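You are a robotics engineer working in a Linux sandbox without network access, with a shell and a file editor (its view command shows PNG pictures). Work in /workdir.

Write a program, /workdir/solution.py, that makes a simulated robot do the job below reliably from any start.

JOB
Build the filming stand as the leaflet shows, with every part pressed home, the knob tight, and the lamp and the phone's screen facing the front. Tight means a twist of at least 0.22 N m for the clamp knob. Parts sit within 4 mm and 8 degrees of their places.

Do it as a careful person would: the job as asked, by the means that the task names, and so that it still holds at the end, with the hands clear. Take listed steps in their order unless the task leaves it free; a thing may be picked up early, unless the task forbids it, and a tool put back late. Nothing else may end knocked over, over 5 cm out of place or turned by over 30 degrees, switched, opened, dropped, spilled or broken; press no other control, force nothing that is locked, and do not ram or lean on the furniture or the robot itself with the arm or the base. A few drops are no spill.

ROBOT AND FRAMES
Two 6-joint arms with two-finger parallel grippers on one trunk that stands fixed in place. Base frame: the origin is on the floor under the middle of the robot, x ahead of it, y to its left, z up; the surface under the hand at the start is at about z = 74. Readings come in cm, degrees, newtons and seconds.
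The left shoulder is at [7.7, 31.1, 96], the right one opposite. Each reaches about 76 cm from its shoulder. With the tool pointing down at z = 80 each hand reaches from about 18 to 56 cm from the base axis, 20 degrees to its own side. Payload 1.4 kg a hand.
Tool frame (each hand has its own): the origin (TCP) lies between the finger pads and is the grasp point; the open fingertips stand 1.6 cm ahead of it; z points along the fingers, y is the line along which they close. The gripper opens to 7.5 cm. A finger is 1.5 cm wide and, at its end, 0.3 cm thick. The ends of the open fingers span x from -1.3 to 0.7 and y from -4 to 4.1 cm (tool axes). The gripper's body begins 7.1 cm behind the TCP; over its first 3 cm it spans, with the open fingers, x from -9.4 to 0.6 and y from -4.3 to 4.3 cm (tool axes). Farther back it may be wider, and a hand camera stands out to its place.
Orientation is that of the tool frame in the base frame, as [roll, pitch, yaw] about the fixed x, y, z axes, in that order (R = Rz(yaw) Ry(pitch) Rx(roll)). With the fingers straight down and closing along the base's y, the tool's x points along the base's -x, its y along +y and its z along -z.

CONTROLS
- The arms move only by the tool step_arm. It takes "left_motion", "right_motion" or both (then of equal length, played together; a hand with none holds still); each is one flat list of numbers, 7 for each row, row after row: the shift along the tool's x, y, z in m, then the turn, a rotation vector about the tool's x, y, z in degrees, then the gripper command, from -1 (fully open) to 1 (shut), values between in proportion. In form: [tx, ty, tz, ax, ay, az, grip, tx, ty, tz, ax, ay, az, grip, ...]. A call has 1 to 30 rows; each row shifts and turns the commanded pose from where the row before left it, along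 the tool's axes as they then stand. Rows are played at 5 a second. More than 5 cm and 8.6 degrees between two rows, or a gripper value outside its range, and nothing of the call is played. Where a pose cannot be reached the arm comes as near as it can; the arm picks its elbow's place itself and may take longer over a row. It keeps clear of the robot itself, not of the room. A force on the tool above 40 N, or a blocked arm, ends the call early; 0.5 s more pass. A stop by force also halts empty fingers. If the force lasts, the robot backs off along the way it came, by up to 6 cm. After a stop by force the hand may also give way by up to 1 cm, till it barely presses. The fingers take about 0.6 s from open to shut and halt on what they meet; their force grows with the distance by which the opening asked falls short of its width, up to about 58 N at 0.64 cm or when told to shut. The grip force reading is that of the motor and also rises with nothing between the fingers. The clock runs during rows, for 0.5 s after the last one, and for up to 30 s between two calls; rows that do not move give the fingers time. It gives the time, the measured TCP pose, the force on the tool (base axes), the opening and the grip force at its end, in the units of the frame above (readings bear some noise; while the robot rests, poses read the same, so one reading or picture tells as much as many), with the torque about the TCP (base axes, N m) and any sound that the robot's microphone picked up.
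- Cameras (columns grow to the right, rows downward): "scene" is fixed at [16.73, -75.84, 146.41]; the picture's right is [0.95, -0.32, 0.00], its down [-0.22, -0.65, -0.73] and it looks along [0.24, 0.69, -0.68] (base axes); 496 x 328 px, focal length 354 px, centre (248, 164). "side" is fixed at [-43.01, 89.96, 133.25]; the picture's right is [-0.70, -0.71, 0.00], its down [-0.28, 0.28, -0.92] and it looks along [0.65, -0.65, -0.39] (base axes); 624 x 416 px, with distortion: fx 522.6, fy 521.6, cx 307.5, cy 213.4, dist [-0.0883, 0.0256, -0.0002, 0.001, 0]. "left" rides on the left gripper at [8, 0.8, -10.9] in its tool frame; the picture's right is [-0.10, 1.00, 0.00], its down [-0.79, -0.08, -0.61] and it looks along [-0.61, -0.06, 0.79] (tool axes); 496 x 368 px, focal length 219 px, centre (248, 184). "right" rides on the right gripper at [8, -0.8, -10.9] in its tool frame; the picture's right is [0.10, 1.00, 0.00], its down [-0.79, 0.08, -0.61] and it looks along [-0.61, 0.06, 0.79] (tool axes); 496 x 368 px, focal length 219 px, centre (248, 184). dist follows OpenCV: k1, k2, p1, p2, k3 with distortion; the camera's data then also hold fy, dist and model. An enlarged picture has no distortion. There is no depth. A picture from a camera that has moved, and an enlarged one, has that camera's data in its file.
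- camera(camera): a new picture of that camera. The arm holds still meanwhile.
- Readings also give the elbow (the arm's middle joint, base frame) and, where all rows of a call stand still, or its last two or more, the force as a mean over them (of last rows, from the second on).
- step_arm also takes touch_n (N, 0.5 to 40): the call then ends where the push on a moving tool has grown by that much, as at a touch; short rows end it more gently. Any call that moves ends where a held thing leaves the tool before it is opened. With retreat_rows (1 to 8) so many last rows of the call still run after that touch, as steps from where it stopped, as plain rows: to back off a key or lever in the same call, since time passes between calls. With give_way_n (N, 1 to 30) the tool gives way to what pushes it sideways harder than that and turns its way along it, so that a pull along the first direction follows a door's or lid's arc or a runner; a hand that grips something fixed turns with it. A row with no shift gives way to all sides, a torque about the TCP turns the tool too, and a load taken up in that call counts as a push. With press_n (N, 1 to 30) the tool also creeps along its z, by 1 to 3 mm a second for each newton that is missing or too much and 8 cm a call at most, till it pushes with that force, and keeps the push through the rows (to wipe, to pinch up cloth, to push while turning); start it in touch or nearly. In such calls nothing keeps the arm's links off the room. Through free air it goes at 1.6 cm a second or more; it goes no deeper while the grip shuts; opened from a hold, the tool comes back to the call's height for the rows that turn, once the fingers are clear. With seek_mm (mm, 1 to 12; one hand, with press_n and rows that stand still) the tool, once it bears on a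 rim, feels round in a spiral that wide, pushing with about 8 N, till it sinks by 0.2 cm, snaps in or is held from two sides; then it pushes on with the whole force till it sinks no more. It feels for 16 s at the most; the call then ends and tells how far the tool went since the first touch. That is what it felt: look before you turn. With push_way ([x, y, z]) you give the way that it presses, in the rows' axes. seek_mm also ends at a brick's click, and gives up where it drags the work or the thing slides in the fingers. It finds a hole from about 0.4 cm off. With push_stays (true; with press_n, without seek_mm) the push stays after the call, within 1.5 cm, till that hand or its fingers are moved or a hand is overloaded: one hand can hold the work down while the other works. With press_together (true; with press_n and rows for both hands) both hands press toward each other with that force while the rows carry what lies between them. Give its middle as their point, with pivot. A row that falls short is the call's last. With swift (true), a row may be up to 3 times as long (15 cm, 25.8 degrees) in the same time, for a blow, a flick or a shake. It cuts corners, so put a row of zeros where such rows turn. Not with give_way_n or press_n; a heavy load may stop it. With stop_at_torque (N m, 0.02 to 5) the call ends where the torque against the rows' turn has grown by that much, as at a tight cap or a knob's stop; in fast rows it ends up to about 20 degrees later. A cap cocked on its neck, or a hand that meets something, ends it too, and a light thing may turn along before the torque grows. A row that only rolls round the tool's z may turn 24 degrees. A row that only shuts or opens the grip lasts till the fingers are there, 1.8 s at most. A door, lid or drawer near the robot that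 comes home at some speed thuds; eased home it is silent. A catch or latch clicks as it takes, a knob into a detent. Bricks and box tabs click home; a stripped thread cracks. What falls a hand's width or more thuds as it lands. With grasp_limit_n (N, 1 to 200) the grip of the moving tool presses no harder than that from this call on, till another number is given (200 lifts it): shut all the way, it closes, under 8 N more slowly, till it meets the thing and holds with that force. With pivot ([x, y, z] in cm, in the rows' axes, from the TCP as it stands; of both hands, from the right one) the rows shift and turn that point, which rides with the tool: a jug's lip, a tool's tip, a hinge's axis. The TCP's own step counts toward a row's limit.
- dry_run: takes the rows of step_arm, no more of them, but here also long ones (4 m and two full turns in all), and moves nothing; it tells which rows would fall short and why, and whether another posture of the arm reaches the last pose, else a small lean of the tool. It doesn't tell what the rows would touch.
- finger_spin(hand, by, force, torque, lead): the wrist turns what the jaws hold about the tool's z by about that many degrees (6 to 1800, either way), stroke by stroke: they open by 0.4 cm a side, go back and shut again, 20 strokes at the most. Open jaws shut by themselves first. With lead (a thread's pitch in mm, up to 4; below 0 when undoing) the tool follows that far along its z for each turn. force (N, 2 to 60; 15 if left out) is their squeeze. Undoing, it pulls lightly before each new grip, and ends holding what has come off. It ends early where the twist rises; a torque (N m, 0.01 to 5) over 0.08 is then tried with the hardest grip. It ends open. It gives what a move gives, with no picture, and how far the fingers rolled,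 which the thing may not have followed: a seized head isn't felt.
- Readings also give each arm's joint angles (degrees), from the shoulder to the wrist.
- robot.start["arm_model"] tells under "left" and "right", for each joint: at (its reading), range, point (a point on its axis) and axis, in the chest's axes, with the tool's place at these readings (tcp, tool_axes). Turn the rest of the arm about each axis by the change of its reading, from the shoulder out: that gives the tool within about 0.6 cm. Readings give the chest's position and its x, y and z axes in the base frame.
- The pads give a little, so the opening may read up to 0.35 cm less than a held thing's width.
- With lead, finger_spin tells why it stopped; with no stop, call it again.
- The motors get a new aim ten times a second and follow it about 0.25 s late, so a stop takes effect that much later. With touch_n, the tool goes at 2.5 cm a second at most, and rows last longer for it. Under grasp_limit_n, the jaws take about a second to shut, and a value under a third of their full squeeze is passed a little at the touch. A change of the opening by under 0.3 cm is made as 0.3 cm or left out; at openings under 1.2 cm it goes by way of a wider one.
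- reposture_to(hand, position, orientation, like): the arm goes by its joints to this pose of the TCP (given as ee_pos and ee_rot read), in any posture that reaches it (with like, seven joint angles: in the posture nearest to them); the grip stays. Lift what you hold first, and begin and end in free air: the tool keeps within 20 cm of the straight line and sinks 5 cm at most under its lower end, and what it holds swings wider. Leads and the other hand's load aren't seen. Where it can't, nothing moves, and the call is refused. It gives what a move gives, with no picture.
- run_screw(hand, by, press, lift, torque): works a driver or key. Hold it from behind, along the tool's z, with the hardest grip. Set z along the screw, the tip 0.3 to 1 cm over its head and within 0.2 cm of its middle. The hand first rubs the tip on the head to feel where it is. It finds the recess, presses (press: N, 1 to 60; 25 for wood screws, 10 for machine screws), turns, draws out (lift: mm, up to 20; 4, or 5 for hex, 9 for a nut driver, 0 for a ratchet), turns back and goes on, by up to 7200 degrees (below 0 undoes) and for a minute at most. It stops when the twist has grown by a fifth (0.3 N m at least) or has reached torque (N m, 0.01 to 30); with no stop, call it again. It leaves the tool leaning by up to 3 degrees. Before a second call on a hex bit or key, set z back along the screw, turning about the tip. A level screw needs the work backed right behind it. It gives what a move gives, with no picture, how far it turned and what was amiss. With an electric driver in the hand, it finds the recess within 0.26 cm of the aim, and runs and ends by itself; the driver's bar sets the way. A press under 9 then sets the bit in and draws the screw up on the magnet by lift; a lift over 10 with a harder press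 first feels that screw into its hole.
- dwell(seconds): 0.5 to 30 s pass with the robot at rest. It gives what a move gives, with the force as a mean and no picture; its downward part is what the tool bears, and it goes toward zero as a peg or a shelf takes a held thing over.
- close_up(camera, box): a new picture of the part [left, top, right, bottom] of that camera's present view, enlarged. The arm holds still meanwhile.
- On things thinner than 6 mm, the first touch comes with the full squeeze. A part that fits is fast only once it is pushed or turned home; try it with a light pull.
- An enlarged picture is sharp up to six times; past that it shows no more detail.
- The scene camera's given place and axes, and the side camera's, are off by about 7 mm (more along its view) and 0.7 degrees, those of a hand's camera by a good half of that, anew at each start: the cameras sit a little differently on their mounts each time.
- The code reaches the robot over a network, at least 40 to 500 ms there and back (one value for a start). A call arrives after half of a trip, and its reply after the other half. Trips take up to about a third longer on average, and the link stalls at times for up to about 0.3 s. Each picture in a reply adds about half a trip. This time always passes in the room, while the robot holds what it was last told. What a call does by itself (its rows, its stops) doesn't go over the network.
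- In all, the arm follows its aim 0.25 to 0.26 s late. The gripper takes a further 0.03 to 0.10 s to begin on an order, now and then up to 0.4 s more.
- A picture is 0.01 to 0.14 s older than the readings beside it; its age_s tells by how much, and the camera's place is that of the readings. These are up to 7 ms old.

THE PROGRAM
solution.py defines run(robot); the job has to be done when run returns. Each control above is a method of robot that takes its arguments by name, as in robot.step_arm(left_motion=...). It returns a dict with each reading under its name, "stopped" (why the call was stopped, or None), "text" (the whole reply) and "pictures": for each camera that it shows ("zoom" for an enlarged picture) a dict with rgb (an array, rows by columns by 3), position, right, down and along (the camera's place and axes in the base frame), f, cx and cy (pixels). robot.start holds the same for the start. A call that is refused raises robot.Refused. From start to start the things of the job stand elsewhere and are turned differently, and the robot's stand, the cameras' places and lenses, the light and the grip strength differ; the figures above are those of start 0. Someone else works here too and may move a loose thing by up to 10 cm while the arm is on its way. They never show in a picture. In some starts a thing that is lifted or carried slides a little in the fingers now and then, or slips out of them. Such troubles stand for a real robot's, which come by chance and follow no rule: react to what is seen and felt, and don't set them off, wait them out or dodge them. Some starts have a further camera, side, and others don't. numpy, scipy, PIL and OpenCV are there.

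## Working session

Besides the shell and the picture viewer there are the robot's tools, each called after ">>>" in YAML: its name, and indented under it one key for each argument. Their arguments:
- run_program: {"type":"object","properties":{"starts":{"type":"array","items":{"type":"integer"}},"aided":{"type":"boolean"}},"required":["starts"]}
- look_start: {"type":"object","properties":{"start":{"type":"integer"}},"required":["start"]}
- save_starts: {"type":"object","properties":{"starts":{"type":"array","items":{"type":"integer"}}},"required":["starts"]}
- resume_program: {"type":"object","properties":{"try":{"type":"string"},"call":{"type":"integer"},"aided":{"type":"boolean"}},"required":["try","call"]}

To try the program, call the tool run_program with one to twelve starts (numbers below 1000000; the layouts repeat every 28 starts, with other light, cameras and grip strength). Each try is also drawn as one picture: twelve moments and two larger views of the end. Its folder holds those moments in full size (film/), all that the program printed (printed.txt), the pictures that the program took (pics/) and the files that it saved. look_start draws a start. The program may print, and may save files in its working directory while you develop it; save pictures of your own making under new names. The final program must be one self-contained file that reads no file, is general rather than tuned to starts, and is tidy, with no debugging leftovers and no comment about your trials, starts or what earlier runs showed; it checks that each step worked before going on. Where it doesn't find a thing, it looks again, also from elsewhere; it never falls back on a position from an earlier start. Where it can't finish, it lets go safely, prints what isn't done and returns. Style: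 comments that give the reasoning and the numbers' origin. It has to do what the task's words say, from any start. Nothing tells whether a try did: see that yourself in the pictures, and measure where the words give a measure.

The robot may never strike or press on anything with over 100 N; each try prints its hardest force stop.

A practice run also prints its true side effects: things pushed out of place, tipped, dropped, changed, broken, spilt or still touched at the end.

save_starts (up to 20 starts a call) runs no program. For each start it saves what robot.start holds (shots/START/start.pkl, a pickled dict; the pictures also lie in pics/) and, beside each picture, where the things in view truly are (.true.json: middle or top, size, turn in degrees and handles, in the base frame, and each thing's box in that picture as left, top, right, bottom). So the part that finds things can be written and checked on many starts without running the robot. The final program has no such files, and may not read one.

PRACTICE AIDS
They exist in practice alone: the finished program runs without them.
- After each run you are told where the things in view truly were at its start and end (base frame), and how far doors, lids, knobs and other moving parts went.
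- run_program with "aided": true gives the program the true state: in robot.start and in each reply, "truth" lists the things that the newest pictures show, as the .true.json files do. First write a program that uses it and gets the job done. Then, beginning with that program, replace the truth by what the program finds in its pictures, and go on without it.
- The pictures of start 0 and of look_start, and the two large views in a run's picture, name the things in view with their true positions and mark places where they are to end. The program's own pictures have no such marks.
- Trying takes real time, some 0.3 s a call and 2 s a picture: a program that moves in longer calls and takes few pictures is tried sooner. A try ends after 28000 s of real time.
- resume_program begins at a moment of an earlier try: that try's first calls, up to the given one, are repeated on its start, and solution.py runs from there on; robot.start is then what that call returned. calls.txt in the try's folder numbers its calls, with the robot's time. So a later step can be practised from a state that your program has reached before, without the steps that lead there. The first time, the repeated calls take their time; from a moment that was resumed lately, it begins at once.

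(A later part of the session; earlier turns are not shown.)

```bash
cd /workdir; cat src/k_job.py
```

```text
from j_scout import *

# --------------------------------------------------------------------------------------
# The job.
# --------------------------------------------------------------------------------------
SEATED = spread(0.04, 0.04, 0.04, 0.6, 0.6, 1.5)  # the play of a part in its seat
ORDER = (REMOTE, COLUMN, SLEEVE, SHORT_ARM, SLEEVE, LONG_ARM, SLEEVE, MEDIUM_ARM, KNOB, CRADLE, LAMP, MICROPHONE, PHONE, WINDSCREEN)
UNCLAMPED = (REMOTE, CRADLE, LAMP, MICROPHONE, PHONE, WINDSCREEN)


def in_axes(T, cov):
    return turned(T) @ cov @ turned(T).T


class Job:
    def __init__(self, robot):
        self.robot = Link(robot)
        self.bench = Bench(self.robot)
        self.planner, self.scout = Planner(self.bench), Scout(self.bench)
        self.base, self.built, self.placed, self.done = None, [], {}, {}

    # ---- looking while at work

    def look_at_load(self, arm, guesses=()):
        """See how the hand holds its load. guesses: other poses that it may have in the hand."""
        bench, thing = self.bench, arm.load
        for margin in (1 + len(guesses) / 3, 4):
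            view = bench.picture(arm.side, thing.corners, margin)
            if margin == 4:
                # It may have slid or swung far between the pads.
                poses = arm.T @ np.array([shift(x, 0, z) @ about(PAD * Z, turn(Y, angle)) @ thing.local
                                          for x, z, angle in RANDOM.normal(size=(4000, 3)) * (0.9, 0.9, 25)])
                search = Search(bench, [view], True)
                guesses = inv(arm.T) @ search.unlike(thing.kind, poses, search.judge(thing.kind, poses, 0.2), 4)
            if len(guesses):
                cov = spread(0.25, 0.1, 0.25, 4, 4, 4)
                best = max((fit([view], [(thing.shape, np.eye(4))], arm.T @ local, in_axes(arm.T, cov)) for local in guesses),
                           key=lambda result: result.support)
                if best.support > 0.35:
                    thing.reset(arm, inv(arm.T) @ best.T, cov / 4)
            if bench.observe(view, thing, jump=SLIP).support > 0.35:
                return
        thing.tumbled = True
        raise Trouble(f"the {thing.name} does not sit in the hand as it should")

    def look_at_stand(self, arm, points=None, margin=1.0, jump=None, camera=None, also=()):
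        """Fit the held part and all built parts in one picture, so that the camera's errors cancel."""
        view = self.bench.picture(camera or arm.side, points, margin)
        fits = [self.bench.observe(view, thing, jump=jump if thing.kind is BASE else None) for thing in [*self.built, *also]]
        if arm.load:
            self.bench.observe(view, arm.load, jump=None if camera else SLIP)
        return sum(f.support * f.count for f in fits) / (1 + sum(f.count for f in fits))

    # ---- taking and letting go

    def grasp(self, thing, pick):
        """Come in along the fingers, close them on the thing, and check the width."""
        bench, arm = self.bench, pick.arm
        offered = isinstance(thing.parent, Arm)
        if not offered:
            bench.park(arm.twin)
        arm.opening = pick.opening
        bench.go(arm, thing.T @ pick.grasp @ shift(z=-STAND_OFF if offered else -BACK))
        for back in (BACK, 2) if offered else (2,):
            view, before = bench.picture(arm.side, thing.corners, 2.5 if back == BACK else 1.5), thing.T
            result = bench.observe(view, thing, jump=SLIP if offered else NUDGE if bench.loose(thing) else None)
            # If it is hidden from here, the last look has to do.
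            if result.support < 0.35 and result.count > 35:
                thing.checked = False
                raise Trouble(f"the {thing.name} is not where it was")
            if not offered and np.linalg.norm(thing.corners - apply(before, thing.kind.body.corners), axis=1).max() > 2.5:
                raise Trouble(f"the {thing.name} has moved")
            if not arm.line(thing.T @ pick.grasp @ shift(z=-back), 0.3):
                raise Trouble(f"the hand was stopped short of the {thing.name}")
        T = thing.T @ pick.grasp
        arm.settle(T @ shift(z=-2), T[:3, 3], in_axes(T, spread(0.2, 0.15, 0.4, 2, 2, 2)))
        if not arm.line(T, 0.3):
            raise Trouble(f"the hand was stopped short of the {thing.name}")
        arm.settle(T, T[:3, 3], in_axes(T, spread(0.15, 0.12, 0.12, 2, 2, 2)))
        arm.grip(pick.width - 0.6 if thing.kind.soft else 0)
        # The pads give, so the opening reads up to 0.35 cm less than the width. What is pinched askew may swing square.
        least = 0.4 * pick.width if pick.skewed or thing.kind.soft else pick.width - 0.5
        if not least < arm.width < pick.width + 0.25:
            thing.checked = False
            raise Trouble(f"the fingers did not close on the {thing.name} as planned")

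    def take(self, thing, pick):
        """Grasp a thing and lift it clear of where it lay or stood, or have the other hand let go of it."""
        arm, giver = pick.arm, thing.parent if isinstance(thing.parent, Arm) else None
        self.grasp(thing, pick)
        if giver:
            self.let_go(giver, arm, STAND_OFF)
        else:
            thing.hand_to(arm)
        # The pads square the thing up and centre it.
        held, middle = thing.local, apply(thing.local @ pick.grasp, PAD * Z)
        axes = np.array([way * held[:3, :3] @ axis for _, axis, _, _ in thing.kind.grips for way in (1, -1)])
        across = axes[axes[:, 1].argmax()] if pick.skewed else (held @ pick.grasp)[:3, 1]
        squared = shift(y=-middle[1]) @ about(middle, swing(across, Y)) @ held
        thing.reset(arm, squared, spread(0.15, 0.05, 0.15, 1, 2, 1))
        arm.load = thing
        if thing.kind.soft:
            # Foam flattens evenly between the pads, to about 1.7 mm more than the opening reads.
            flattening = 1 - (arm.width + 0.17) / np.ptp(thing.kind.shape.corners[:, 0])
            squash = pose(np.eye(3) - flattening * np.outer(squared[1, :3], squared[1, :3]))
            thing.shape = Shape(moved(thing.kind.shape.solids, squash), 0.08)
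        if giver:
            self.bench.park(giver)
        elif not arm.line(shift(z=3) @ arm.T, 0.3):
            raise Trouble(f"the {thing.name} did not come up freely")
        self.look_at_load(arm, slide(held, squared, 4) if pick.skewed else ())

    def let_go(self, arm, parent, back=BACK):
        """Open just enough to leave, and draw back along the fingers."""
        thing, arm.load = arm.load, None
        if thing:
            thing.hand_to(parent)
            thing.shape = thing.kind.shape
        arm.grip(max(arm.width, 3.2 * (thing is not None and thing.kind.soft)) + 1.2)
        arm.line(arm.T @ shift(z=-back))

    def find(self, kind):
        """A thing of this kind that is not built in yet: the one in hand, or else the nearest to the stand."""
        things = [t for t in self.bench.all(kind) if t not in self.built] or [self.scout.missing(kind)]
        return min(things, key=lambda t: (self.bench.loose(t), norm(t.middle - (self.base or t).middle)))

    def lift(self, thing, goal=None):
        self.scout.inspect(thing)
        pick = self.planner.pick(thing, goal)
        if pick is None:
            raise Trouble(f"no way to take the {thing.name}")
        self.take(thing, pick)

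    def fetch(self, thing, goal):
        """Get a part into a grasp with which it can be fitted, and bring it over its mate."""
        bench, planner = self.bench, self.planner
        for _ in range(8):
            if not isinstance(thing.parent, Arm):
                self.lift(thing, goal)
            arm, held = thing.parent, thing.local
            self.withdraw(arm, goal)
            direct = planner.direct(arm, goal)
            meeting, pick = planner.meeting(arm, goal) if direct.cost > PASS + 4 else (None, None)
            cost = min(direct.cost, pick.cost if pick else np.inf)
            spot = planner.putting(arm, goal) if cost > PUT + 4 else None
            if spot and spot.cost < cost:
                self.set_down(spot)
            elif cost < direct.cost:
                bench.go(arm, meeting @ inv(thing.local))
                self.look_at_load(arm)
                self.take(thing, pick)
            elif cost < np.inf:
                bench.park(arm.twin)
                spare = leeway(arm.joints(self.tool_at(direct, goal.rise + 1))) > 2
                bench.go(arm, self.tool_at(direct, goal.rise + spare))
                self.look_at_load(arm)
                if max(np.divide(apart(held, thing.local), (0.5, 6))) < 1:
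                    return direct
        raise Trouble(f"no way to carry the {thing.name}")

    def withdraw(self, arm, goal):
        """Lift the load straight out of its mate, if it is in or on it."""
        offset = arm.load.T[:3, 3] - goal.T[:3, 3]
        if norm(offset[:2]) < 2 and offset[2] < goal.rise:
            arm.line(shift(z=goal.rise + 0.5 - offset[2]) @ arm.T, 0.2)

    def tool_at(self, plan, height):
        """The tool's pose at which its load is this far above its goal."""
        return shift(z=height) @ plan.T @ inv(plan.arm.load.local)

    def height(self, plan):
        """How far the load is above its goal."""
        return plan.arm.load.middle[2] - apply(plan.T, plan.arm.load.kind.shape.middle)[2]

    def set_down(self, plan):
        bench, arm = self.bench, plan.arm
        thing = arm.load
        bench.park(arm.twin)
        bench.go(arm, self.tool_at(plan, 2))
        if not thing.tumbled:
            self.look_at_load(arm)
        arm.line(self.tool_at(plan, 1), 0.2)
        arm.settle(self.tool_at(plan, 1), thing.middle, spread(0.4, 0.4, 0.3, 1.5, 1.5, 3))
        arm.line(self.tool_at(plan, plan.short or -0.25), 0.12)
        self.let_go(arm, bench.room)
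        bench.lay(thing)
        thing.loosen(spread(0.15, 0.15, 0.5, 4, 4, 2))
        bench.rests_like(thing, plan.T)
        thing.checked = bench.observe(bench.picture(arm.side, thing.corners, 1.5), thing, jump=NUDGE).support > 0.5
        thing.checked &= not thing.tumbled

    def put_aside(self, thing):
        if not isinstance(thing.parent, Arm):
            self.lift(thing)
        spot = self.planner.putting(thing.parent) or self.planner.lowering(thing.parent)
        if spot is None:
            raise Trouble(f"no room to put the {thing.name} down")
        self.set_down(spot)

    # ---- the base

    def drag(self, base, pick, path):
        """Slide the base along a path. It weighs 2.6 kg, of which the hand bears its payload of 1.4."""
        bench, arm = self.bench, pick.arm
        self.grasp(base, pick)
        base.hand_to(arm)
        arm.load = base
        # The rest of its weight makes 7 N of friction, and twists the wrist by 4 degrees.
        twist = sum(between(A, B)[5] for A, B in zip(path, path[1:]))
        beyond = path[-1] @ turn(Z, np.clip(math.degrees(twist) / 2, -4, 4))
        way = (path[-1, :3, 3] - path[0, :3, 3]) * (1, 1, 0)
        # Much faster than 1 cm a second, the base chatters and takes the board along.
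        arm.follow(arm.joints(np.array([*path[1:], beyond]) @ inv(base.local)), 0.13, force=7 * way / max(norm(way), 6))
        arm.load = None
        bench.lay(base)
        arm.play([arm.rest(arm.q)] * 2)
        self.let_go(arm, None)
        base.loosen(spread(0.6, 0.6, 1, 5, 5, 3))
        bench.rests_like(base, path[0])
        bench.board.loosen(spread(0.4, 0.4, 0, 0, 0, 0.6))
        base.checked = False

    def move_base(self):
        bench = self.bench
        base = self.base = self.find(BASE)
        for _ in range(8):
            self.scout.inspect(base)
            path, blocking = self.planner.base_path(base)
            bench.reserved = [(BASE.body, T) for T in ([base.T] if path is None else path[::2])]
            for thing in sorted(blocking, key=lambda t: -t.middle[2]):
                self.put_aside(thing)
            if path is None:
                break
            self.drag(base, *self.planner.dragging(base, path))
        bench.reserved = [(Shape(box(28, 20, 0, 20, "black", (2, 0)), None), base.T)]
        self.built = [base]

    # ---- fitting a part

    def hover(self, plan, gap, slack, aside=(0, 0), tries=6):
        """Hold the load's lower end a gap over its mate's mouth, to within some slack."""
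        arm, depth = plan.arm, plan.goal.depth
        T = shift(*aside) @ self.tool_at(plan, depth + gap)
        if abs(self.height(plan) - depth - gap) > 0.3:
            arm.line(T, 0.2)
        arm.settle(T, plan.T[:3, 3] + depth * Z, spread(slack, slack, 3 * slack, *[16 * slack] * 3), tries)

    def line_up(self, plan):
        """Bring the load just over its mate's mouth, and see from all sides how the two stand."""
        arm, mouth = plan.arm, plan.T[:3, 3] + plan.goal.depth * Z
        self.hover(plan, 0.8, 0.15)
        self.look_at_stand(arm, np.vstack([plan.goal.parent.corners, arm.load.corners]))
        self.hover(plan, 0.4, 0.1)
        for camera in self.bench.eyes.keys() - SIDES:
            self.look_at_stand(arm, mouth[None], 6, camera=camera)
        self.look_at_stand(arm, mouth + np.outer((2.5, -1.5), Z), 3)

    def tap(self, plan, aside):
        """Lower the load lightly a little aside of the mouth's middle; returns where it starts and where it ends."""
        arm = plan.arm
        self.hover(plan, 0.3, 0.05, aside, 3)
        start = arm.load.T[:2, 3]
        arm.line(shift(*aside) @ self.tool_at(plan, plan.goal.depth - 0.75), 0.1, force=-Z)
        return np.array([start, arm.load.T[:2, 3]]) - plan.T[:2, 3]

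    def enter(self, plan):
        """Bring the load's lower end into its mate.

        The parts have no chamfers and about 1 mm of play, and the cameras are as far out. The wrist is too soft
        to slide a part about on a rim, so it is tapped down, each time where the mouth now most likely is.
        """
        arm, goal = plan.arm, plan.goal
        if self.look_at_stand(arm, jump=NUDGE) < 0.25:
            self.base.checked = False
            raise Trouble("the stand is not where it was")
        self.hover(plan, goal.rise - goal.depth, 0.15)
        drift = np.zeros(2)
        for doubt in (0.09, 0.15, 0.22):
            self.line_up(plan)
            mouths = doubt * RANDOM.normal(size=(600, 2))
            odds, near = np.ones(600), np.exp(-((mouths[:, None] - mouths) ** 2).sum(2) / (2 * 0.06 ** 2))
            for _ in range(8):
                start, end = self.tap(plan, mouths[(near @ odds).argmax()] - drift / 2)
                if self.height(plan) < goal.depth - min(0.42, goal.depth / 2):
                    return
                # The load creeps sideways as it comes down and bears on the rim, and has tried all that way.
                drift += 0.6 * (end - start - drift)
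                for spot in np.linspace(start, end, 4):
                    odds *= 1 - 0.5 * np.exp(-((mouths - spot) ** 2).sum(1) / (2 * 0.06 ** 2))
        raise Trouble(f"the {arm.load.name} does not go in")

    def sink(self, plan):
        """Slide the load down in short strokes, each aimed at the mate's axis anew. If it sticks, sway it and press a little."""
        arm, stuck = plan.arm, 0
        while stuck < 4 and self.height(plan) > plan.short + 0.25:
            before, sway = self.height(plan), plan.T[:3, 0] * plan.goal.sway * (0, 1, -1, 1.5)[stuck]
            arm.line(shift(*sway) @ self.tool_at(plan, max(plan.short - 0.1, before - 2)), 0.2, force=-2 * stuck * Z)
            stuck = stuck + 1 if self.height(plan) > before - 0.15 else 0

    def push(self, arm):
        """Push straight down, ever harder, up to 32 N: catches take 25 at most. A snap is followed through by 4 N more."""
        force, catches = 2, self.robot.open_catches
        while force < 32 and self.robot.open_catches >= catches:
            force += 6
            if not arm.play([arm.rest(arm.q, -(force - step) * Z) for step in (3, 0, 0)]):
                break
        if self.robot.open_catches < catches:
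            arm.play([arm.rest(arm.q, -(force + 4) * Z)] * 3)
        arm.play([arm.rest(arm.q, -share * force * Z) for share in (0.7, 0.4, 0.15)])
        arm.play([arm.rest(arm.q)])

    def tighten(self, knob, goal):
        """Screw the knob down, stroke by stroke, until it sits on the top hub and a fresh stroke hardly turns it.

        The strokes stop at 0.42 N m: about twice what is asked for, since the reading is rough, and half what the thread bears.
        """
        bench = self.bench
        arm, stroke = self.planner.stroke(knob)
        bench.park(arm.twin)
        arm.opening = 5.0
        bench.go(arm, knob.T @ stroke[0] @ shift(z=-BACK))
        self.look_at_stand(arm, knob.corners, 3, also=[knob])
        # The thread takes six turns.
        for _ in range(4 + 600 // len(stroke)):
            T = knob.T @ stroke[0]
            arm.line(T, 0.3)
            arm.settle(T, T[:3, 3], in_axes(T, spread(0.15, 0.12, 0.2, 2, 2, 4)))
            arm.grip(0)
            if not 3.2 < arm.width < 3.9:
                raise Trouble("the fingers did not close on the knob")
            arm.follow(arm.joints(knob.T @ stroke[1:]), 0.7, force=-Z, stop_at_torque=0.42)
            resists = "torque" in str(arm.reply["stopped"])
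            arm.grip(5.0)
            reached = np.argmin([apart(arm.T, knob.T @ G)[1] for G in stroke])
            arm.follow(arm.joints(shift(z=0.3) @ knob.T @ stroke[reached::-1]), 1.3)
            knob.loosen(spread(0.01, 0.01, 0.1, 0.1, 0.1, 0.1))
            self.look_at_stand(arm, knob.corners, 2, also=[knob])
            if resists and reached < 5 and knob.local[2, 3] < goal.local[2, 3] + 0.25:
                return self.let_go(arm, None)
        raise Trouble("the knob does not get tight")

    def look_for_hang(self, view, thing, goal):
        """Fit a part in its seat and in each way that it may hang above it, and believe the best. Returns that fit."""
        bench = self.bench
        symmetry = min(thing.kind.symmetries, key=lambda S: apart(goal.T @ S, thing.T)[1])
        hangs = [shift(z=z) for z in np.arange(0, min(goal.depth, 3) + 0.3, 0.4)]
        if goal.sway:
            half = thing.kind.shape.high[0]
            hangs += [shift(0.3 * way, 0, goal.depth / 2) @ turn(Y, -way * math.degrees(goal.depth / half / 2)) for way in (1, -1)]
        view.camera = view.eye.T
        others = [(t.shape, t.T) for t in bench.things if t is not thing and t.kind is not WORK_BOARD]
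        supports = [fit([view], [(thing.shape, np.eye(4))], goal.T @ hang @ symmetry, in_axes(goal.T, 3 * SEATED), others).support
                    for hang in hangs]
        # Hanging takes more evidence than sitting.
        best = np.argmax(np.array(supports) + 0.04 * (np.arange(len(hangs)) == 0))
        thing.reset(goal.parent, goal.local @ hangs[best] @ symmetry, SEATED + spread(0, 0, 0.15 * (best > 0), 0, 0, 0))
        return bench.observe(view, thing)

    def look_at_seat(self, arm, thing, goal):
        """Take a part to be in its seat, and check that. Returns how far above its place it is."""
        symmetry = min(thing.kind.symmetries, key=lambda S: apart(goal.T @ S, thing.T)[1])
        thing.reset(goal.parent, goal.local @ symmetry, SEATED)
        self.look_at_stand(arm, thing.corners, 3)
        for other_sides in range(3):
            view = self.bench.picture(arm.side, thing.corners, 2)
            if self.look_for_hang(view, thing, goal).support > 0.35:
                return thing.local[2, 3] - goal.local[2, 3]
            if other_sides < 2:
                arm = self.bench.go_look(thing.middle, 24, [view.camera[:3, 3]])
                self.look_at_stand(arm, thing.corners, 6, NUDGE)
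        self.lose(thing)
        raise Trouble(f"the {thing.name} is not in its seat")

    def bring(self, thing, goal):
        """Put a part into its seat and let go. Returns the arm that did it."""
        plan = self.fetch(thing, goal)
        self.enter(plan)
        self.sink(plan)
        if goal.finish == "press" and wrist_lever(plan.arm.T) < 7:
            self.push(plan.arm)
        self.let_go(plan.arm, goal.parent)
        return plan.arm

    def press_home(self, thing, goal, high):
        """Press a seated part, each time from a new grasp, until it sits low and its catch has been heard."""
        for presses in range(4):
            latched = self.robot.open_catches <= 0
            # After three pushes, a catch that stays silent has taken unheard.
            if high < (0.6 if latched and goal.finish == "press" else 0.3) and (latched or presses == 3):
                return
            if presses < 3:
                pick = self.planner.pressing(thing)
                self.grasp(thing, pick)
                self.push(pick.arm)
                self.let_go(pick.arm, None)
                high = self.look_at_seat(pick.arm, thing, goal)
        raise Trouble(f"the {thing.name} does not go home")

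    def fit_part(self, kind, goal, afresh):
        """One step of the leaflet, from whatever state an earlier try has left; afresh: from a new grasp."""
        thing = self.find(kind)
        self.scout.inspect(self.base)
        if isinstance(thing.parent, Arm) and (thing.tumbled or afresh):
            self.withdraw(thing.parent, goal)
            spot = self.planner.putting(thing.parent)
            if spot:
                self.set_down(spot)
                thing.checked = False
        backwards = kind in BACKS and apart(thing.T, goal.T)[1] > 90
        if thing.parent is not goal.parent or afresh or backwards:
            arm = self.bring(thing, goal)
        else:
            arm = self.bench.go_look(thing.middle, 24)
        high = self.look_at_seat(arm, thing, goal)
        if goal.finish == "turn":
            self.tighten(thing, goal)
        else:
            self.press_home(thing, goal, high)
        return thing

    # ---- mishaps, and the whole

    def lose(self, thing):
        """A thing has fallen: it lies somewhere below, any way up."""
        thing.reset(self.bench.room, shift(*thing.middle[:2], BOARD) @ thing.kind.rests[0], spread(4, 4, 1, 20, 20, 20))
        thing.shape, thing.checked, thing.sure, thing.tumbled = thing.kind.shape, False, False, True

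    def recover(self, goal=None):
        """After a mishap: see what the hands still hold, and free the empty ones."""
        bench, reply = self.bench, self.robot.call("dwell", seconds=0.5)
        for arm in bench.arms.values():
            arm.take(reply)
            thing = arm.load
            if thing and arm.width < 0.4:
                arm.load = None
                # What slips out over its mate most likely drops into it.
                if goal and norm((thing.T - goal.T)[:2, 3]) < 0.5:
                    thing.hand_to(goal.parent)
                    thing.shape = thing.kind.shape
                else:
                    self.lose(thing)
        for arm in bench.arms.values():
            if not arm.load and bench.clearance(arm, arm.q[None])[0] < 2:
                self.let_go(arm, None, STAND_OFF if arm.twin.load else BACK)
            elif arm.load and goal:
                self.withdraw(arm, goal)

    def attempt(self, step, goal=None):
        """Do a step, trying again after mishaps; the step is told whether to start afresh."""
        for tries in range(6):
            try:
                if tries:
                    self.recover(goal)
                return step(tries in (2, 4))
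            except Exception as trouble:
                print(f"Trying again: {trouble}.")
        raise Trouble("six tries have failed")

    def look_over(self):
        """Look at the finished stand from three sides. Returns the steps whose parts are not as they should be."""
        bench, views = self.bench, []
        middle = apply(self.base.T, (*SOCKET, 17))
        seen = {step: [] for step, (thing, _) in self.done.items() if thing.kind in UNCLAMPED}
        for _ in range(3):
            arm = bench.go_look(middle, 32, [middle + Z] + [view.camera[:3, 3] for view in views])
            self.look_at_stand(arm, jump=NUDGE)
            views.append(bench.keep(bench.picture(arm.side, np.vstack([t.corners for t in self.built]))))
            for step, sightings in seen.items():
                thing, goal = self.done[step]
                result = self.look_for_hang(views[-1], thing, goal)
                sightings += [(result.support, thing.local[2, 3] - goal.local[2, 3])] * (result.count > 35)
        search, wrong = Search(bench, views), []
        for step, sightings in seen.items():
            thing = self.done[step][0]
            support, high = max(sightings, default=(1, 0))
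            if support < 0.3:
                self.lose(thing)
            elif thing.kind in BACKS and search.facing(thing.kind, thing.T) < -0.1:
                thing.reset(thing.parent, thing.local @ turn(Z, 180), SEATED)
            elif high < 0.35:
                continue
            wrong.append(step)
        return wrong

    def build(self):
        for step, (kind, goal) in enumerate(leaflet(self.base, self.placed)):
            if step not in self.done:
                self.robot.open_catches = int(goal.finish == "press")
                thing = self.attempt(functools.partial(self.fit_part, kind, goal), goal)
                self.built.append(thing)
                self.placed[kind], self.done[step] = thing, (thing, goal)

    def work(self):
        self.attempt(lambda afresh: self.scout.survey())
        self.attempt(lambda afresh: self.move_base())
        for _ in range(3):
            self.build()
            wrong = self.attempt(lambda afresh: self.look_over())
            if not wrong:
                return
            for step in wrong:
                self.built.remove(self.done.pop(step)[0])
        raise Trouble("some parts do not stay as they should")

    def stand_clear(self):
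        """Put down whatever is still held, and take both hands away."""
        for arm in self.bench.arms.values():
            if arm.load:
                self.put_aside(arm.load)
        for arm in self.bench.arms.values():
            self.bench.park(arm)


def run(robot):
    job = Job(robot)
    try:
        job.work()
        print("The stand is built and checked.")
    except Trouble as trouble:
        print(f"Giving up: {trouble}. Not done:", ", ".join(kind.name for step, kind in enumerate(ORDER) if step not in job.done))
    try:
        job.recover()
        job.attempt(lambda afresh: job.stand_clear())
    except Exception as trouble:
        print(f"The hands are not clear: {trouble}.")
```

```bash
cd /workdir; cat src/h_plan.py
```

```text
from g_bench import *

# --------------------------------------------------------------------------------------
# Choosing how to take a thing up, and how to get it from there into a grasp that suits its
# goal: directly, by passing it to the other hand, or by putting it down somewhere handier.
# Costs are plain numbers: about 1 for an easy move, infinite if blocked or out of reach.
# --------------------------------------------------------------------------------------
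BACK, STAND_OFF = 3.5, 9.0  # a hand comes in and leaves along its fingers from this far: at the table, at the other hand
REGRASP, PASS, PUT = 2.5, 1.5, 5.0


class Holds:
    """Tool poses in a thing's frame, each with the width that it grips and a cost."""

    def __init__(self, poses, widths, costs):
        self.poses, self.widths, self.costs = np.array(poses), np.array(widths), np.array(costs, float)

    def __getitem__(self, index):
        return Holds(self.poses[index], self.widths[index], self.costs[index])

    def __len__(self):
        return len(self.poses)

    def costing(self, costs):
        return Holds(self.poses, self.widths, costs)

    def varied(self, count, kind):
        """Indices of the cheapest few that are unlike each other."""
        order, chosen = np.argsort(self.costs)[:np.isfinite(self.costs).sum()], []
        marks = apply(self.poses, np.array([(0, 0, 0), (0, 0, -4), (3, 0, 0)]))
        while len(order) and len(chosen) < count:
            chosen.append(order[0])
            twins = apply(kind.symmetries, marks[order[0]])
            order = order[np.linalg.norm(marks[order, None] - twins, axis=-1).max(2).min(1) > 0.9]
        return np.array(chosen, int)


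@functools.lru_cache(None)
def all_holds(kind):
    """The holds at which only the pads touch a thing."""
    found = []
    for (middle, axis, width, cost), way, angle in itertools.product(kind.grips, (1, -1), range(0, 360, 5)):
        G = shift(*middle) @ swing(Y, way * axis) @ turn(Y, angle) @ shift(z=-PAD)
        points = apply(G @ np.array([shift(z=z) for z in (0.2, -1, -2.5)]), hand_points(width + 0.3))
        if (kind.body.distance(points) - HAND[:, 3]).min() > 0:
            found.append((G, width, cost))
    return Holds(*zip(*found))


def skewed_holds(kind, T, arm):
    """Pinches at a slant to a thing's faces, within an arm's reach. Pads hold up to some 45 degrees askew."""
    count, plain = 30000, all_holds(kind)
    skews = RANDOM.uniform((-32, 0, -46), (32, 0, 46), (count, 3))
    poses = np.tile(np.eye(4), (count, 1, 1))
    poses[:, :3, :3] = rotations(np.radians(skews))
    poses[:, :3, 3] = PAD * Z + RANDOM.normal(size=(count, 3)) * (0.4, 0, 0.4)
    which = RANDOM.integers(len(plain), size=count)
    poses = plain.poses[which] @ poses @ shift(z=-PAD)
    keep = finite(strain(arm, T @ poses, 2.5))[:4000]
    poses, skews = poses[keep], skews[keep]
    # What lies between the pads sets the width. It must be nearly as wide 0.35 cm in from the fingertips.
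    x, y, z = np.moveaxis(apply(inv(poses), kind.skin), -1, 0)
    low, high, inner_low, inner_high = (sign * np.where((np.abs(x) < 0.6) & (z < tip), sign * y, -99).max(1)
                                        for tip in (1.35, 1.0) for sign in (-1, 1))
    poses[:, :3, 3] += poses[:, :3, 1] * ((low + high) / 2)[:, None]
    keep = (inner_low < low + 0.22) & (inner_high > high - 0.22) & (high - low > 0.8) & (high - low < 6.6)
    holds = Holds(poses, high - low + 0.1, 4 + np.abs(skews) @ (0.12, 0, 0.06))[keep]
    return holds[(kind.body.distance(apply(holds.poses, hand_points(holds.widths + 0.5))) - HAND[:, 3]).min(1, initial=9) > 0]


class Goal:
    """A pose in a parent frame, reached from above.

    The thing enters its parent depth above the pose, after passing over a stud of some height.
    It may be let go up to short above the pose. finish: "press", "turn", or "slide" for
    what slides home by its own weight. sway: how far a long thing is moved along its x if one end hangs on the rim.
    """

    def __init__(self, parent, local, depth=0.0, finish=None, short=0.0, stud=0.0, sway=0.0):
        self.parent, self.local, self.depth, self.finish = parent, local, depth, finish
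        self.short, self.rise, self.sway = short, depth + stud + 1.2, sway

    @property
    def T(self):
        return self.parent.T @ self.local


class Pick:
    """An arm, its tool's pose in the thing's frame, the width there and the opening to come in with."""

    def __init__(self, cost, arm, grasp, width, opening, ease=0.0, skewed=False):
        self.cost, self.arm, self.grasp, self.width, self.opening = cost, arm, grasp, width, opening
        self.ease, self.skewed = ease, skewed


class Drop:
    """Where an arm's load is to go: a goal, the thing's turn there, and how far short it is let go."""

    def __init__(self, cost, arm, goal, symmetry=np.eye(4), short=0.0):
        self.cost, self.arm, self.goal, self.symmetry, self.short = cost, arm, goal, symmetry, short

    @property
    def T(self):
        return self.goal.T @ self.symmetry


def slant(tools):
    return np.degrees(np.arccos(np.clip(-tools[..., 2, 2], -1, 1)))


def wrist_lever(tools):
    """How far to the side of the TCP the wrist stands."""
    return np.linalg.norm(tools[..., :2, 0] * TOOL[0] + tools[..., :2, 2] * TOOL[1], axis=-1)


def strain(arm, tools, rise=0.0, back=BACK, easy_slant=40):
    """The cost of working at each tool pose: more near the joints' limits, and more aslant."""
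    room = leeway(arm.joints(tools, True))
    good = (room > 1) & (slant(tools) < 105)
    for T in (tools[good] @ shift(z=-back), shift(z=rise) @ tools[good]):
        room[good] = np.minimum(room[good], leeway(arm.joints(T, True)))
    return np.where(good & (room > 1), 5 / np.maximum(room, 1) + (slant(tools) / easy_slant) ** 2, np.inf)


def finite(costs):
    return np.flatnonzero(np.isfinite(costs))


class Planner:
    def __init__(self, bench):
        self.bench, self.arms = bench, list(bench.arms.values())

    # ---- the cost of one move, for many tool poses at once

    def crowding(self, stations, obstacles):
        """The cost of the hand's nearness to things over some stations (tool poses, openings)."""
        gap = np.full(len(stations[0][0]), 4.0)
        for tools, openings in stations:
            left = np.flatnonzero(gap > 0.05)
            gap[left] = np.minimum(gap[left], self.bench.hand_gaps(tools[left], openings[left], obstacles))
        return np.where(gap > 0.05, 0.25 / (np.abs(gap) + 0.1), np.inf)

    def reach(self, arm, tools, rise, obstacles):
        costs = strain(arm, tools, rise)
        left = finite(costs)
        costs[left[self.bench.arm_gaps(arm, arm.frames(arm.joints(tools[left], True)), obstacles, False) < 1]] = np.inf
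        return costs

    def picking(self, arm, tools, widths, obstacles):
        """The costs of taking a thing up, and the openings to come in with."""
        costs, openings = self.reach(arm, tools, 2.5, obstacles), widths.copy()
        left = finite(costs)
        tools, widths, spares = tools[left], widths[left], np.array([1.2, 0.7, 0.35])
        options = [0.4 / spare + self.crowding([(tools @ shift(z=-back), np.minimum(widths + 2 * spare, WIDEST))
                                                for back in (0, 1.5, BACK)], obstacles) for spare in spares]
        costs[left] += np.min(options, 0) + np.where(np.isfinite(self.crowding([(tools, widths)], obstacles)), 0, np.inf)
        openings[left] = np.minimum(widths + 2 * spares[np.argmin(options, 0)], WIDEST)
        return costs, openings

    def placing(self, arm, tools, widths, goal, obstacles):
        """The costs of bringing a thing down, and how far short of its place it must be let go."""
        costs = self.reach(arm, tools, goal.rise, obstacles)
        left, extra, shorts = finite(costs), np.full(len(tools), np.inf), np.zeros(len(tools))
        for short in np.linspace(0, goal.short, 1 + math.ceil(goal.short)):
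            ends = shift(z=short) @ tools[left]
            stations = [(ends @ shift(z=-back), widths[left] + 0.9) for back in (0, 1.5, BACK)]
            stations += [(shift(z=z) @ ends, widths[left]) for z in np.linspace(0, goal.rise - short, 2 + int(goal.rise / 2.5))]
            extra[left], shorts[left] = short + self.crowding(stations, obstacles), short
            left = left[np.isinf(extra[left])]
        return costs + extra, shorts

    def fitting(self, arm, kind, holds, goal, obstacles):
        """For each hold: the cost of fitting the part with it, the best of its turns, and how far short."""
        tools = (goal.T @ kind.symmetries[:, None] @ holds.poses).reshape(-1, 4, 4)
        costs = strain(arm, tools, goal.rise) + (slant(tools) / 40) ** 2
        # When there are many holds to judge, every fifth of a round thing's turns is enough.
        rank = costs.reshape(kind.turns, -1).argsort(0).argsort(0).ravel()
        left = finite(np.where(rank % (5 if kind.turns > 4 and len(holds) > 30 else 1) == 0, costs, np.inf))
        costs, shorts = np.full((2, len(tools)), np.inf)
        costs[left], shorts[left] = self.placing(arm, tools[left], np.tile(holds.widths, kind.turns)[left], goal, obstacles)
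        costs += (slant(tools) / 40) ** 2 + REGRASP * ((wrist_lever(tools) > 7) & (goal.finish == "press"))
        costs, shorts = costs.reshape(kind.turns, -1), shorts.reshape(kind.turns, -1)
        # The hand's camera should have the mouth well within its picture, which is 40 degrees to either side.
        sight = np.degrees(np.arccos(unit(inv(holds.poses @ arm.mount)[:, :3, 3])[:, 2]))
        askew = np.abs(holds.poses[:, :3, 1] @ np.array([axis for _, axis, _, _ in kind.grips]).T).max(1) < 0.985
        best, rows = costs.argmin(0), np.arange(len(holds))
        return costs[best, rows] + 3 * np.clip((sight - 25) / 10, 0, 1) + 12 * askew, kind.symmetries[best], shorts[best, rows]

    # ---- from hand to hand

    def clashing(self, gives, takes):
        """For each pair of holds: the cost of the two hands' nearness as one comes in and the other leaves."""
        gap = np.full((len(gives), len(takes)), 4.0)
        gap[gives.poses[:, :3, 2] @ takes.poses[:, :3, 2].T > 0.6] = 0
        for still, moving, table in ((gives, takes, gap), (takes, gives, gap.T)):
            for row, T, width in zip(table, still.poses, still.widths):
                for back in (0, 2, 5):
                    left = np.flatnonzero(row > 0.35)
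                    points = apply(inv(T) @ moving.poses[left] @ shift(z=-back), hand_points(np.minimum(moving.widths[left] + 1.6, WIDEST)))
                    row[left] = np.minimum(row[left], self.bench.gaps(points, HAND[:, 3], [(hand_outline(round(width, 1), True), np.eye(4))], False))
        return np.where(gap > 0.35, 0.6 / np.maximum(gap, 0.35), np.inf)

    def passing(self, giver, kind, gives, takes, count):
        """Poses of a thing between the arms, and the costs of passing it there, by pose, giver's hold and taker's hold."""
        poses = np.tile(np.eye(4), (count, 1, 1))
        turns = unit(RANDOM.normal(size=(count, 4)))
        poses[:, :3, :3] = rotations(unit(turns[:, :3]) * 2 * np.arccos(turns[:, 3:]))
        middles = RANDOM.uniform((27, -24, 84), (48, 6, 102), (count, 3))
        poses[:, :3, 3] = middles - poses[:, :3, :3] @ kind.shape.middle
        a, b = (strain(arm, poses[:, None] @ holds.poses, 0, STAND_OFF, 90)
                for arm, holds in ((giver, gives), (giver.twin, takes)))
        a += (middles[:, 2:] - 84) / 30
        keep = np.isfinite(a.min(1) + b.min(1))
        return poses[keep], a[keep, :, None] + b[keep, None] + self.clashing(gives, takes) + takes.costs + PASS

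    def takes(self, arm, kind, goal, obstacles):
        """The holds in which an arm can fit a part best, in all of the part's turns if these are few."""
        holds = all_holds(kind)
        if kind.turns > 4:
            holds = holds[np.abs(holds.poses[:, 1, 1]) > 0.999]
        holds = holds.costing(holds.costs + self.fitting(arm, kind, holds, goal, obstacles)[0])
        holds = holds[holds.varied(10, kind)]
        turns = kind.symmetries[::1 + kind.turns // 12]
        return Holds((turns[:, None] @ holds.poses).reshape(-1, 4, 4), np.tile(holds.widths, len(turns)), np.tile(holds.costs, len(turns)))

    def values(self, arm, kind, holds, goal, obstacles):
        """What it costs from each hold on to get the part fitted, by this hand or by the other."""
        values = holds.costs + self.fitting(arm, kind, holds, goal, obstacles)[0]
        if values.min(initial=np.inf) > holds.costs.min(initial=np.inf) + PASS + 4:
            some, takes = holds.varied(20, kind), self.takes(arm.twin, kind, goal, obstacles)
            if len(some) and len(takes):
                costs = self.passing(arm, kind, holds[some], takes, 900)[1].min((0, 2), initial=np.inf)
                values[some] = np.minimum(values[some], holds.costs[some] + costs)
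        return values

    def meeting(self, giver, goal):
        """The best pose in which to pass the load on toward its goal, and the other hand's pick there."""
        bench, taker, kind, obstacles = self.bench, giver.twin, giver.load.kind, self.bench.obstacles()
        gives, takes = Holds([inv(giver.load.local)], [giver.width + 0.2], [0]), self.takes(taker, kind, goal, obstacles)
        if not len(takes):
            return None, None
        poses, costs = self.passing(giver, kind, gives, takes, 5000)
        j, costs = costs[:, 0].argmin(1), costs[:, 0].min(1)
        order = np.argsort(costs)[:min(300, np.isfinite(costs).sum())]
        poses, j, costs = poses[order], j[order], costs[order]
        gap, balls = bench.thing_gaps(kind, poses, obstacles), []
        for arm, tools in ((giver, poses @ gives.poses), (taker, poses @ takes.poses[j])):
            for back in (STAND_OFF, 0):
                frames = arm.frames(arm.joints(tools @ shift(z=-back), True))
                gap = np.min([gap, bench.arm_gaps(arm, frames, obstacles, False), bench.hand_gaps(frames[:, 6], WIDEST, obstacles)], 0)
            balls.append(arm_balls(frames))
        # Leaving out the fingers, the arms have to stay as far apart as the robot itself would keep them.
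        bodies = np.arange(len(BALL_RADII)) != FINGER_BALL
        apart_by = (np.linalg.norm(balls[0][:, :, None] - balls[1][:, None], axis=-1) - BALL_RADII[:, None] - BALL_RADII)[:, bodies][:, :, bodies]
        costs += np.where((gap > 2) & (apart_by.min((1, 2), initial=9) > -1), 2 / np.maximum(gap, 2), np.inf)
        if np.isinf(costs.min(initial=np.inf)):
            return None, None
        k = costs.argmin()
        return poses[k], Pick(costs[k], taker, takes.poses[j[k]], takes.widths[j[k]], min(takes.widths[j[k]] + 1.6, WIDEST))

    # ---- whole moves

    def pick(self, thing, goal=None, obstacles=None):
        """The best way to take a thing up, with an eye to its goal; None if there is no way."""
        kind, options = thing.kind, []
        obstacles = obstacles or self.bench.obstacles(thing)
        for skewed, arm in itertools.product((False, True), self.arms):
            if skewed and any(option.ease < 7 and not option.skewed for option in options):
                break
            holds = skewed_holds(kind, thing.T, arm) if skewed else all_holds(kind)
            eases, openings = self.picking(arm, thing.T @ holds.poses, holds.widths, obstacles)
            left = finite(eases)
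            left = left[np.argsort((eases + holds.costs)[left])[:150 if skewed else None]]
            costs = (eases + holds.costs)[left]
            if goal and len(left):
                values = self.values(arm, kind, holds[left].costing(costs), goal, obstacles)
                costs = np.minimum(values, costs + PUT + 8) if kind.steady else values
            options += [Pick(cost, arm, holds.poses[i], holds.widths[i], openings[i], eases[i], skewed)
                        for cost, i in zip(costs, left) if cost < np.inf]
        return min(options, key=lambda option: option.cost, default=None)

    def direct(self, arm, goal):
        """Fitting the load as it is held now."""
        held = Holds([inv(arm.load.local)], [arm.width + 0.2], [0])
        (cost,), (symmetry,), (short,) = self.fitting(arm, arm.load.kind, held, goal, self.bench.obstacles())
        return Drop(cost, arm, goal, symmetry, short)

    def spots(self, kind, rests, obstacles):
        """Poses on the board or just off its ends in which a thing can be put down, and costs: more where it is cramped."""
        board, count = self.bench.board.T, 5000
        poses = np.tile(board, (count, 1, 1))
        poses[:, :3, :3] = rotations(np.outer(RANDOM.uniform(0, 2 * math.pi, count), Z))
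        poses[:, :3, 3] = apply(board, RANDOM.uniform((-54, -17.5, 0), (54, 17.5, 0), (count, 3)))
        poses = poses @ np.array(rests)[RANDOM.integers(len(rests), size=count)]
        x, y, _ = np.abs(apply(inv(board) @ poses, kind.body.corners)).T
        poses[:, 2, 3] += (BOARD - TABLE) * (x.max(0) < 42)
        poses = poses[((x.max(0) < 42) | (x.min(0) > 42.5)) & (x.max(0) < 55) & (y.max(0) < 17.5)]
        standing = [(shape, T) for shape, T in obstacles if shape is not WORK_BOARD.body] + self.bench.reserved
        probes = kind.probes[:60]
        gaps = self.bench.gaps(apply(poses, probes), np.zeros(len(probes)), standing, False)
        return poses[gaps > 1.2], 3 / gaps[gaps > 1.2] - 0.75

    def putting(self, arm, goal=None):
        """Where to put the load down so that it can be taken up again, if there is a goal toward that."""
        bench, kind, obstacles = self.bench, arm.load.kind, self.bench.obstacles()
        grasp, spot = inv(arm.load.local), Goal(bench.room, np.eye(4), short=0.6)
        if not kind.steady:
            return None
        poses, costs = self.spots(kind, kind.steady, obstacles)

        def turns(poses):
            """Of the thing's symmetries, that which has the hand most upright."""
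            return kind.symmetries[(poses[:, 2, :3] @ (kind.symmetries @ grasp)[:, :3, 2].T).argmin(1)]

        costs += strain(arm, poses @ turns(poses) @ grasp, spot.rise) + np.linalg.norm(poses[:, :3, 3] - arm.T[:3, 3], axis=1) / 60
        order = np.argsort(costs)[:min(900, np.isfinite(costs).sum())]
        poses, costs, later = poses[order], costs[order], []
        for taker in self.arms:
            for rest in kind.steady:
                holds = all_holds(kind)
                tools = shift(60, 0, TABLE) @ rest @ holds.poses
                holds = holds.costing(holds.costs + self.crowding([(tools, np.minimum(holds.widths + 1.1, WIDEST))], []))
                holds = holds[finite(np.where(slant(tools) < 35, holds.costs, np.inf))]
                holds = holds.costing(self.values(taker, kind, holds, goal, obstacles) if goal and len(holds) else holds.costs)
                holds = holds[holds.varied(8, kind)]
                later += [(taker, S @ G, width, cost + np.where(poses[:, 2, :3] @ rest[2, :3] > 0.99, strain(taker, poses @ S @ G, 2.5), np.inf), cost)
                          for G, width, cost in zip(holds.poses, holds.widths, holds.costs) for S in kind.symmetries[::1 + kind.turns // 6]]
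        if not later or not len(poses):
            return None
        hopes = np.array([hope for _, _, _, hope, _ in later])
        order = np.argsort(costs + hopes.min(0))[:250]
        poses, costs, hopes = poses[order], costs[order], hopes[:, order]
        placing, shorts = self.placing(arm, poses @ turns(poses) @ grasp, np.full(len(poses), arm.width + 0.2), spot, obstacles)
        costs += placing + 4 * shorts
        onward, ranks = np.full(len(poses), np.inf), hopes.argsort(0).argsort(0)
        for (taker, G, width, hope, cost), hope, rank in zip(later, hopes, ranks):
            left = finite(np.where(rank < 4, costs + hope, np.inf))
            picks = self.picking(taker, poses[left] @ G, np.full(len(left), width), obstacles + bench.reserved)[0]
            onward[left] = np.minimum(onward[left], picks + cost)
        best = (costs + onward).argmin()
        if np.isfinite(costs[best] + onward[best]):
            return Drop(onward[best] + PUT, arm, Goal(bench.room, poses[best]), turns(poses)[best], shorts[best])

    def lowering(self, arm):
        """For a load that cannot be put down steadily: the pose on the table from which it has least far to tip."""
        kind, obstacles, spot = arm.load.kind, self.bench.obstacles(), Goal(self.bench.room, np.eye(4), short=0.6)
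        poses, costs = self.spots(kind, [kind.resting(down) for down in RANDOM.normal(size=(300, 3))], obstacles)
        placing, shorts = self.placing(arm, poses @ inv(arm.load.local), np.full(len(poses), arm.width + 0.2), spot, obstacles)
        costs += placing + 3 * apply(poses, kind.shape.middle[None])[:, 0, 2]
        if np.isfinite(costs).any():
            return Drop(costs.min(), arm, Goal(self.bench.room, poses[costs.argmin()]), short=shorts[costs.argmin()])

    def pressing(self, thing):
        """The grasp on a seated part that bends the soft wrist least under a push."""
        holds, options = all_holds(thing.kind), []
        for arm in self.arms:
            costs, openings = self.picking(arm, thing.T @ holds.poses, holds.widths, self.bench.obstacles(thing))
            costs += wrist_lever(thing.T @ holds.poses) / 1.5 + np.linalg.norm(apply(holds.poses, PAD * Z[None])[:, 0, :2], axis=1)
            options += [Pick(costs[i], arm, holds.poses[i], holds.widths[i], openings[i]) for i in finite(costs)]
        if not options:
            raise Trouble(f"no way to press the {thing.name} home")
        return min(options, key=lambda option: option.cost)

    def stroke(self, knob):
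        """The arm that can turn the knob furthest in one go, and its tool's poses round the knob, clockwise."""
        options = []
        for arm, lean in itertools.product(self.arms, (0, 10, -10, 20, -20)):
            circle = np.array([turn(Z, -angle) for angle in range(0, 720, 6)]) @ shift(z=1.3) @ turn(Y, 180 + lean) @ shift(z=-PAD)
            ends = np.flatnonzero(np.r_[True, strain(arm, knob.T @ circle, 1.0) > 1.5, True])
            k = np.diff(ends).argmax()
            options.append((np.diff(ends)[k] - abs(lean), arm, circle[ends[k]:ends[k + 1] - 1]))
        _, arm, poses = max(options, key=lambda option: option[0])
        if len(poses) < 6:
            raise Trouble("no hand can turn the knob")
        return arm, poses

    # ---- the base

    def base_path(self, base):
        """A way to slide the base to a good site, past the blocks and past as many parts as may be.

        There it faces the robot, within 40 cm of the left arm's foot, which can then turn the knob with
        an upright hand. Returns the base's poses, or None if it is well enough where it is, and the
        parts that have to be moved out of its way.
        """
        bench, count = self.bench, 3000
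        start = np.r_[apply(base.T, (*SOCKET, 0))[:2], heading(base.T[:, 0])]
        sites = RANDOM.uniform((33, 7, -96), (47, 24, -84), (count, 3))
        sites[0] = start[0], start[1], (start[2] + 270) % 360 - 270
        far = np.linalg.norm(sites[:, :2] - foot("left")[:2], axis=1)
        cost = ((sites[:, 0] - 38) / 5) ** 2 + ((sites[:, 1] - 13) / 4) ** 2 + ((sites[:, 2] + 90) / 5) ** 2 + 3 * np.maximum(far - 39, 0)
        sites[:, 2] += 360 * np.round((start[2] - sites[:, 2] + RANDOM.uniform(-25, 25, count)) / 360)
        vias = start + (sites - start) * RANDOM.random((count, 3)) + RANDOM.normal(size=(count, 3)) * (4, 4, 0)
        vias[0], cost[0] = start, cost[0] - 1.5
        cost += (np.linalg.norm((vias - start)[:, :2], axis=1) + np.linalg.norm((sites - vias)[:, :2], axis=1)) / 15
        states = np.concatenate([np.linspace(start + 0 * vias, vias, 13), np.linspace(vias, sites, 13)[1:]]).swapaxes(0, 1)
        paths = np.tile(np.eye(4), (count * 25, 1, 1))
        paths[:, :3, :3] = rotations(np.outer(np.radians(states[..., 2]), Z))
        paths[:, :3, 3] = np.c_[states[..., :2].reshape(-1, 2), np.full(len(paths), BOARD)]
        paths = paths.reshape(count, 25, 4, 4) @ shift(*-np.array(SOCKET))
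        # It may hang over the board's edge by 2 cm at the site and 4 cm on its way.
        overhang = (np.abs(apply(inv(bench.board.T) @ paths, BASE.body.corners[:8:2])[..., :2]) - (42, 17.5)).max((2, 3))
        cost += 20 * np.maximum(overhang[:, -1] - 2, 0) + 20 * np.maximum(overhang.max(1) - max(4, overhang[0, 0]), 0)
        best = np.argsort(cost)[:400]
        paths, cost, swept = paths[best], cost[best], {}
        for thing in bench.things:
            if thing.kind not in (BASE, WORK_BOARD):
                gaps = (np.abs(apply(inv(paths) @ thing.T, thing.kind.probes[:70])[..., :2]) - (10, 7)).max(-1).min(-1)
                lack = np.maximum(np.clip(gaps[:, 0] - 0.2, 0.1, 1.2) - gaps.min(1), np.where(best == 0, 0.8, 2) - gaps[:, -1])
                if thing.kind.steady and thing.kind.grips:
                    swept[thing] = lack > 0
                    cost += 1.2 * swept[thing]
                else:
                    cost += 20 * np.maximum(lack, 0)
        k = cost.argmin()
        return paths[k] if best[k] else None, [thing for thing in swept if swept[thing][k]]

    def dragging(self, base, path):
        """The grasp that takes the base furthest along a path at the least strain, and that part of the path."""
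        holds, obstacles, options = all_holds(BASE), self.bench.obstacles(base), []
        # The pads creep up the socket meanwhile, so they take a new hold after 18 cm or 90 degrees.
        path = path[np.cumsum([max(np.divide(apart(A, B), (18, 90))) for A, B in zip([path[0], *path], path)]) < 1]
        for arm in self.arms:
            costs, openings = self.picking(arm, base.T @ holds.poses, holds.widths, obstacles)
            left = finite(costs)
            for i, strains in zip(left, strain(arm, path[:, None] @ holds.poses[left], 1.0).T):
                far = int(np.argmax(np.r_[strains, np.inf] > 4))
                cost = costs[i] + np.max(strains[:far], initial=0) + 3 * (far < len(path)) + 8 * (1 - far / len(path))
                options.append((Pick(cost, arm, holds.poses[i], holds.widths[i], openings[i]), far))
        for pick, far in sorted(options, key=lambda option: option[0].cost):
            if far > 1 and self.bench.hand_gaps(path[:far] @ pick.grasp, pick.width + 1.2, obstacles).min() > 0.5:
                return pick, path[:far]
        raise Trouble("no grasp to slide the base with")


def leaflet(base, placed):
    """The leaflet's steps in their order: each part's kind and its goal. placed: the parts already on."""
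    yield REMOTE, Goal(base, shift(*FRAME, 1.2), 0.6, "slide", 0.5)
    yield COLUMN, Goal(base, shift(*SOCKET, 1.2), 2.2, "press")
    column = placed[COLUMN]
    for k, (kind, direction) in enumerate(((SHORT_ARM, 180), (LONG_ARM, 0), (MEDIUM_ARM, -90))):
        # The column has a collar up to 2.6 cm, a shaft up to 13.8 and a stud of 1.8; sleeves are 1.8 cm high, hubs 2.
        z, squared = 2.6 + 3.8 * k, nearest(column, base.T)
        yield SLEEVE, Goal(column, squared @ shift(z=z), 13.8 - z, "slide", max(0, 9 - z), 1.8)
        yield kind, Goal(column, squared @ shift(z=z + 1.8) @ turn(Z, direction), 12.0 - z, "slide", max(0, 7 - z), 1.8)
    yield KNOB, Goal(column, shift(z=14.0), 1.6, "turn")
    for kind, arm, length in ((CRADLE, MEDIUM_ARM, 8.0), (LAMP, LONG_ARM, 11.5), (MICROPHONE, SHORT_ARM, 7.5)):
        facing = 90 * round(heading((inv(placed[arm].T) @ base.T)[:, 0]) / 90)
        yield kind, Goal(placed[arm], shift(length, 0, 0.6) @ turn(Z, facing), 1.4, "press")
    yield PHONE, Goal(placed[CRADLE], nearest(placed[CRADLE], base.T) @ shift(z=1.75), 1.65, "slide", sway=0.9)
    yield WINDSCREEN, Goal(placed[MICROPHONE], shift(z=3.28), 2.82, "press")


def nearest(thing, T):
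    """The symmetry of a thing that turns it most like a pose."""
    return min(thing.kind.symmetries, key=lambda S: apart(thing.T @ S, T)[1])
```

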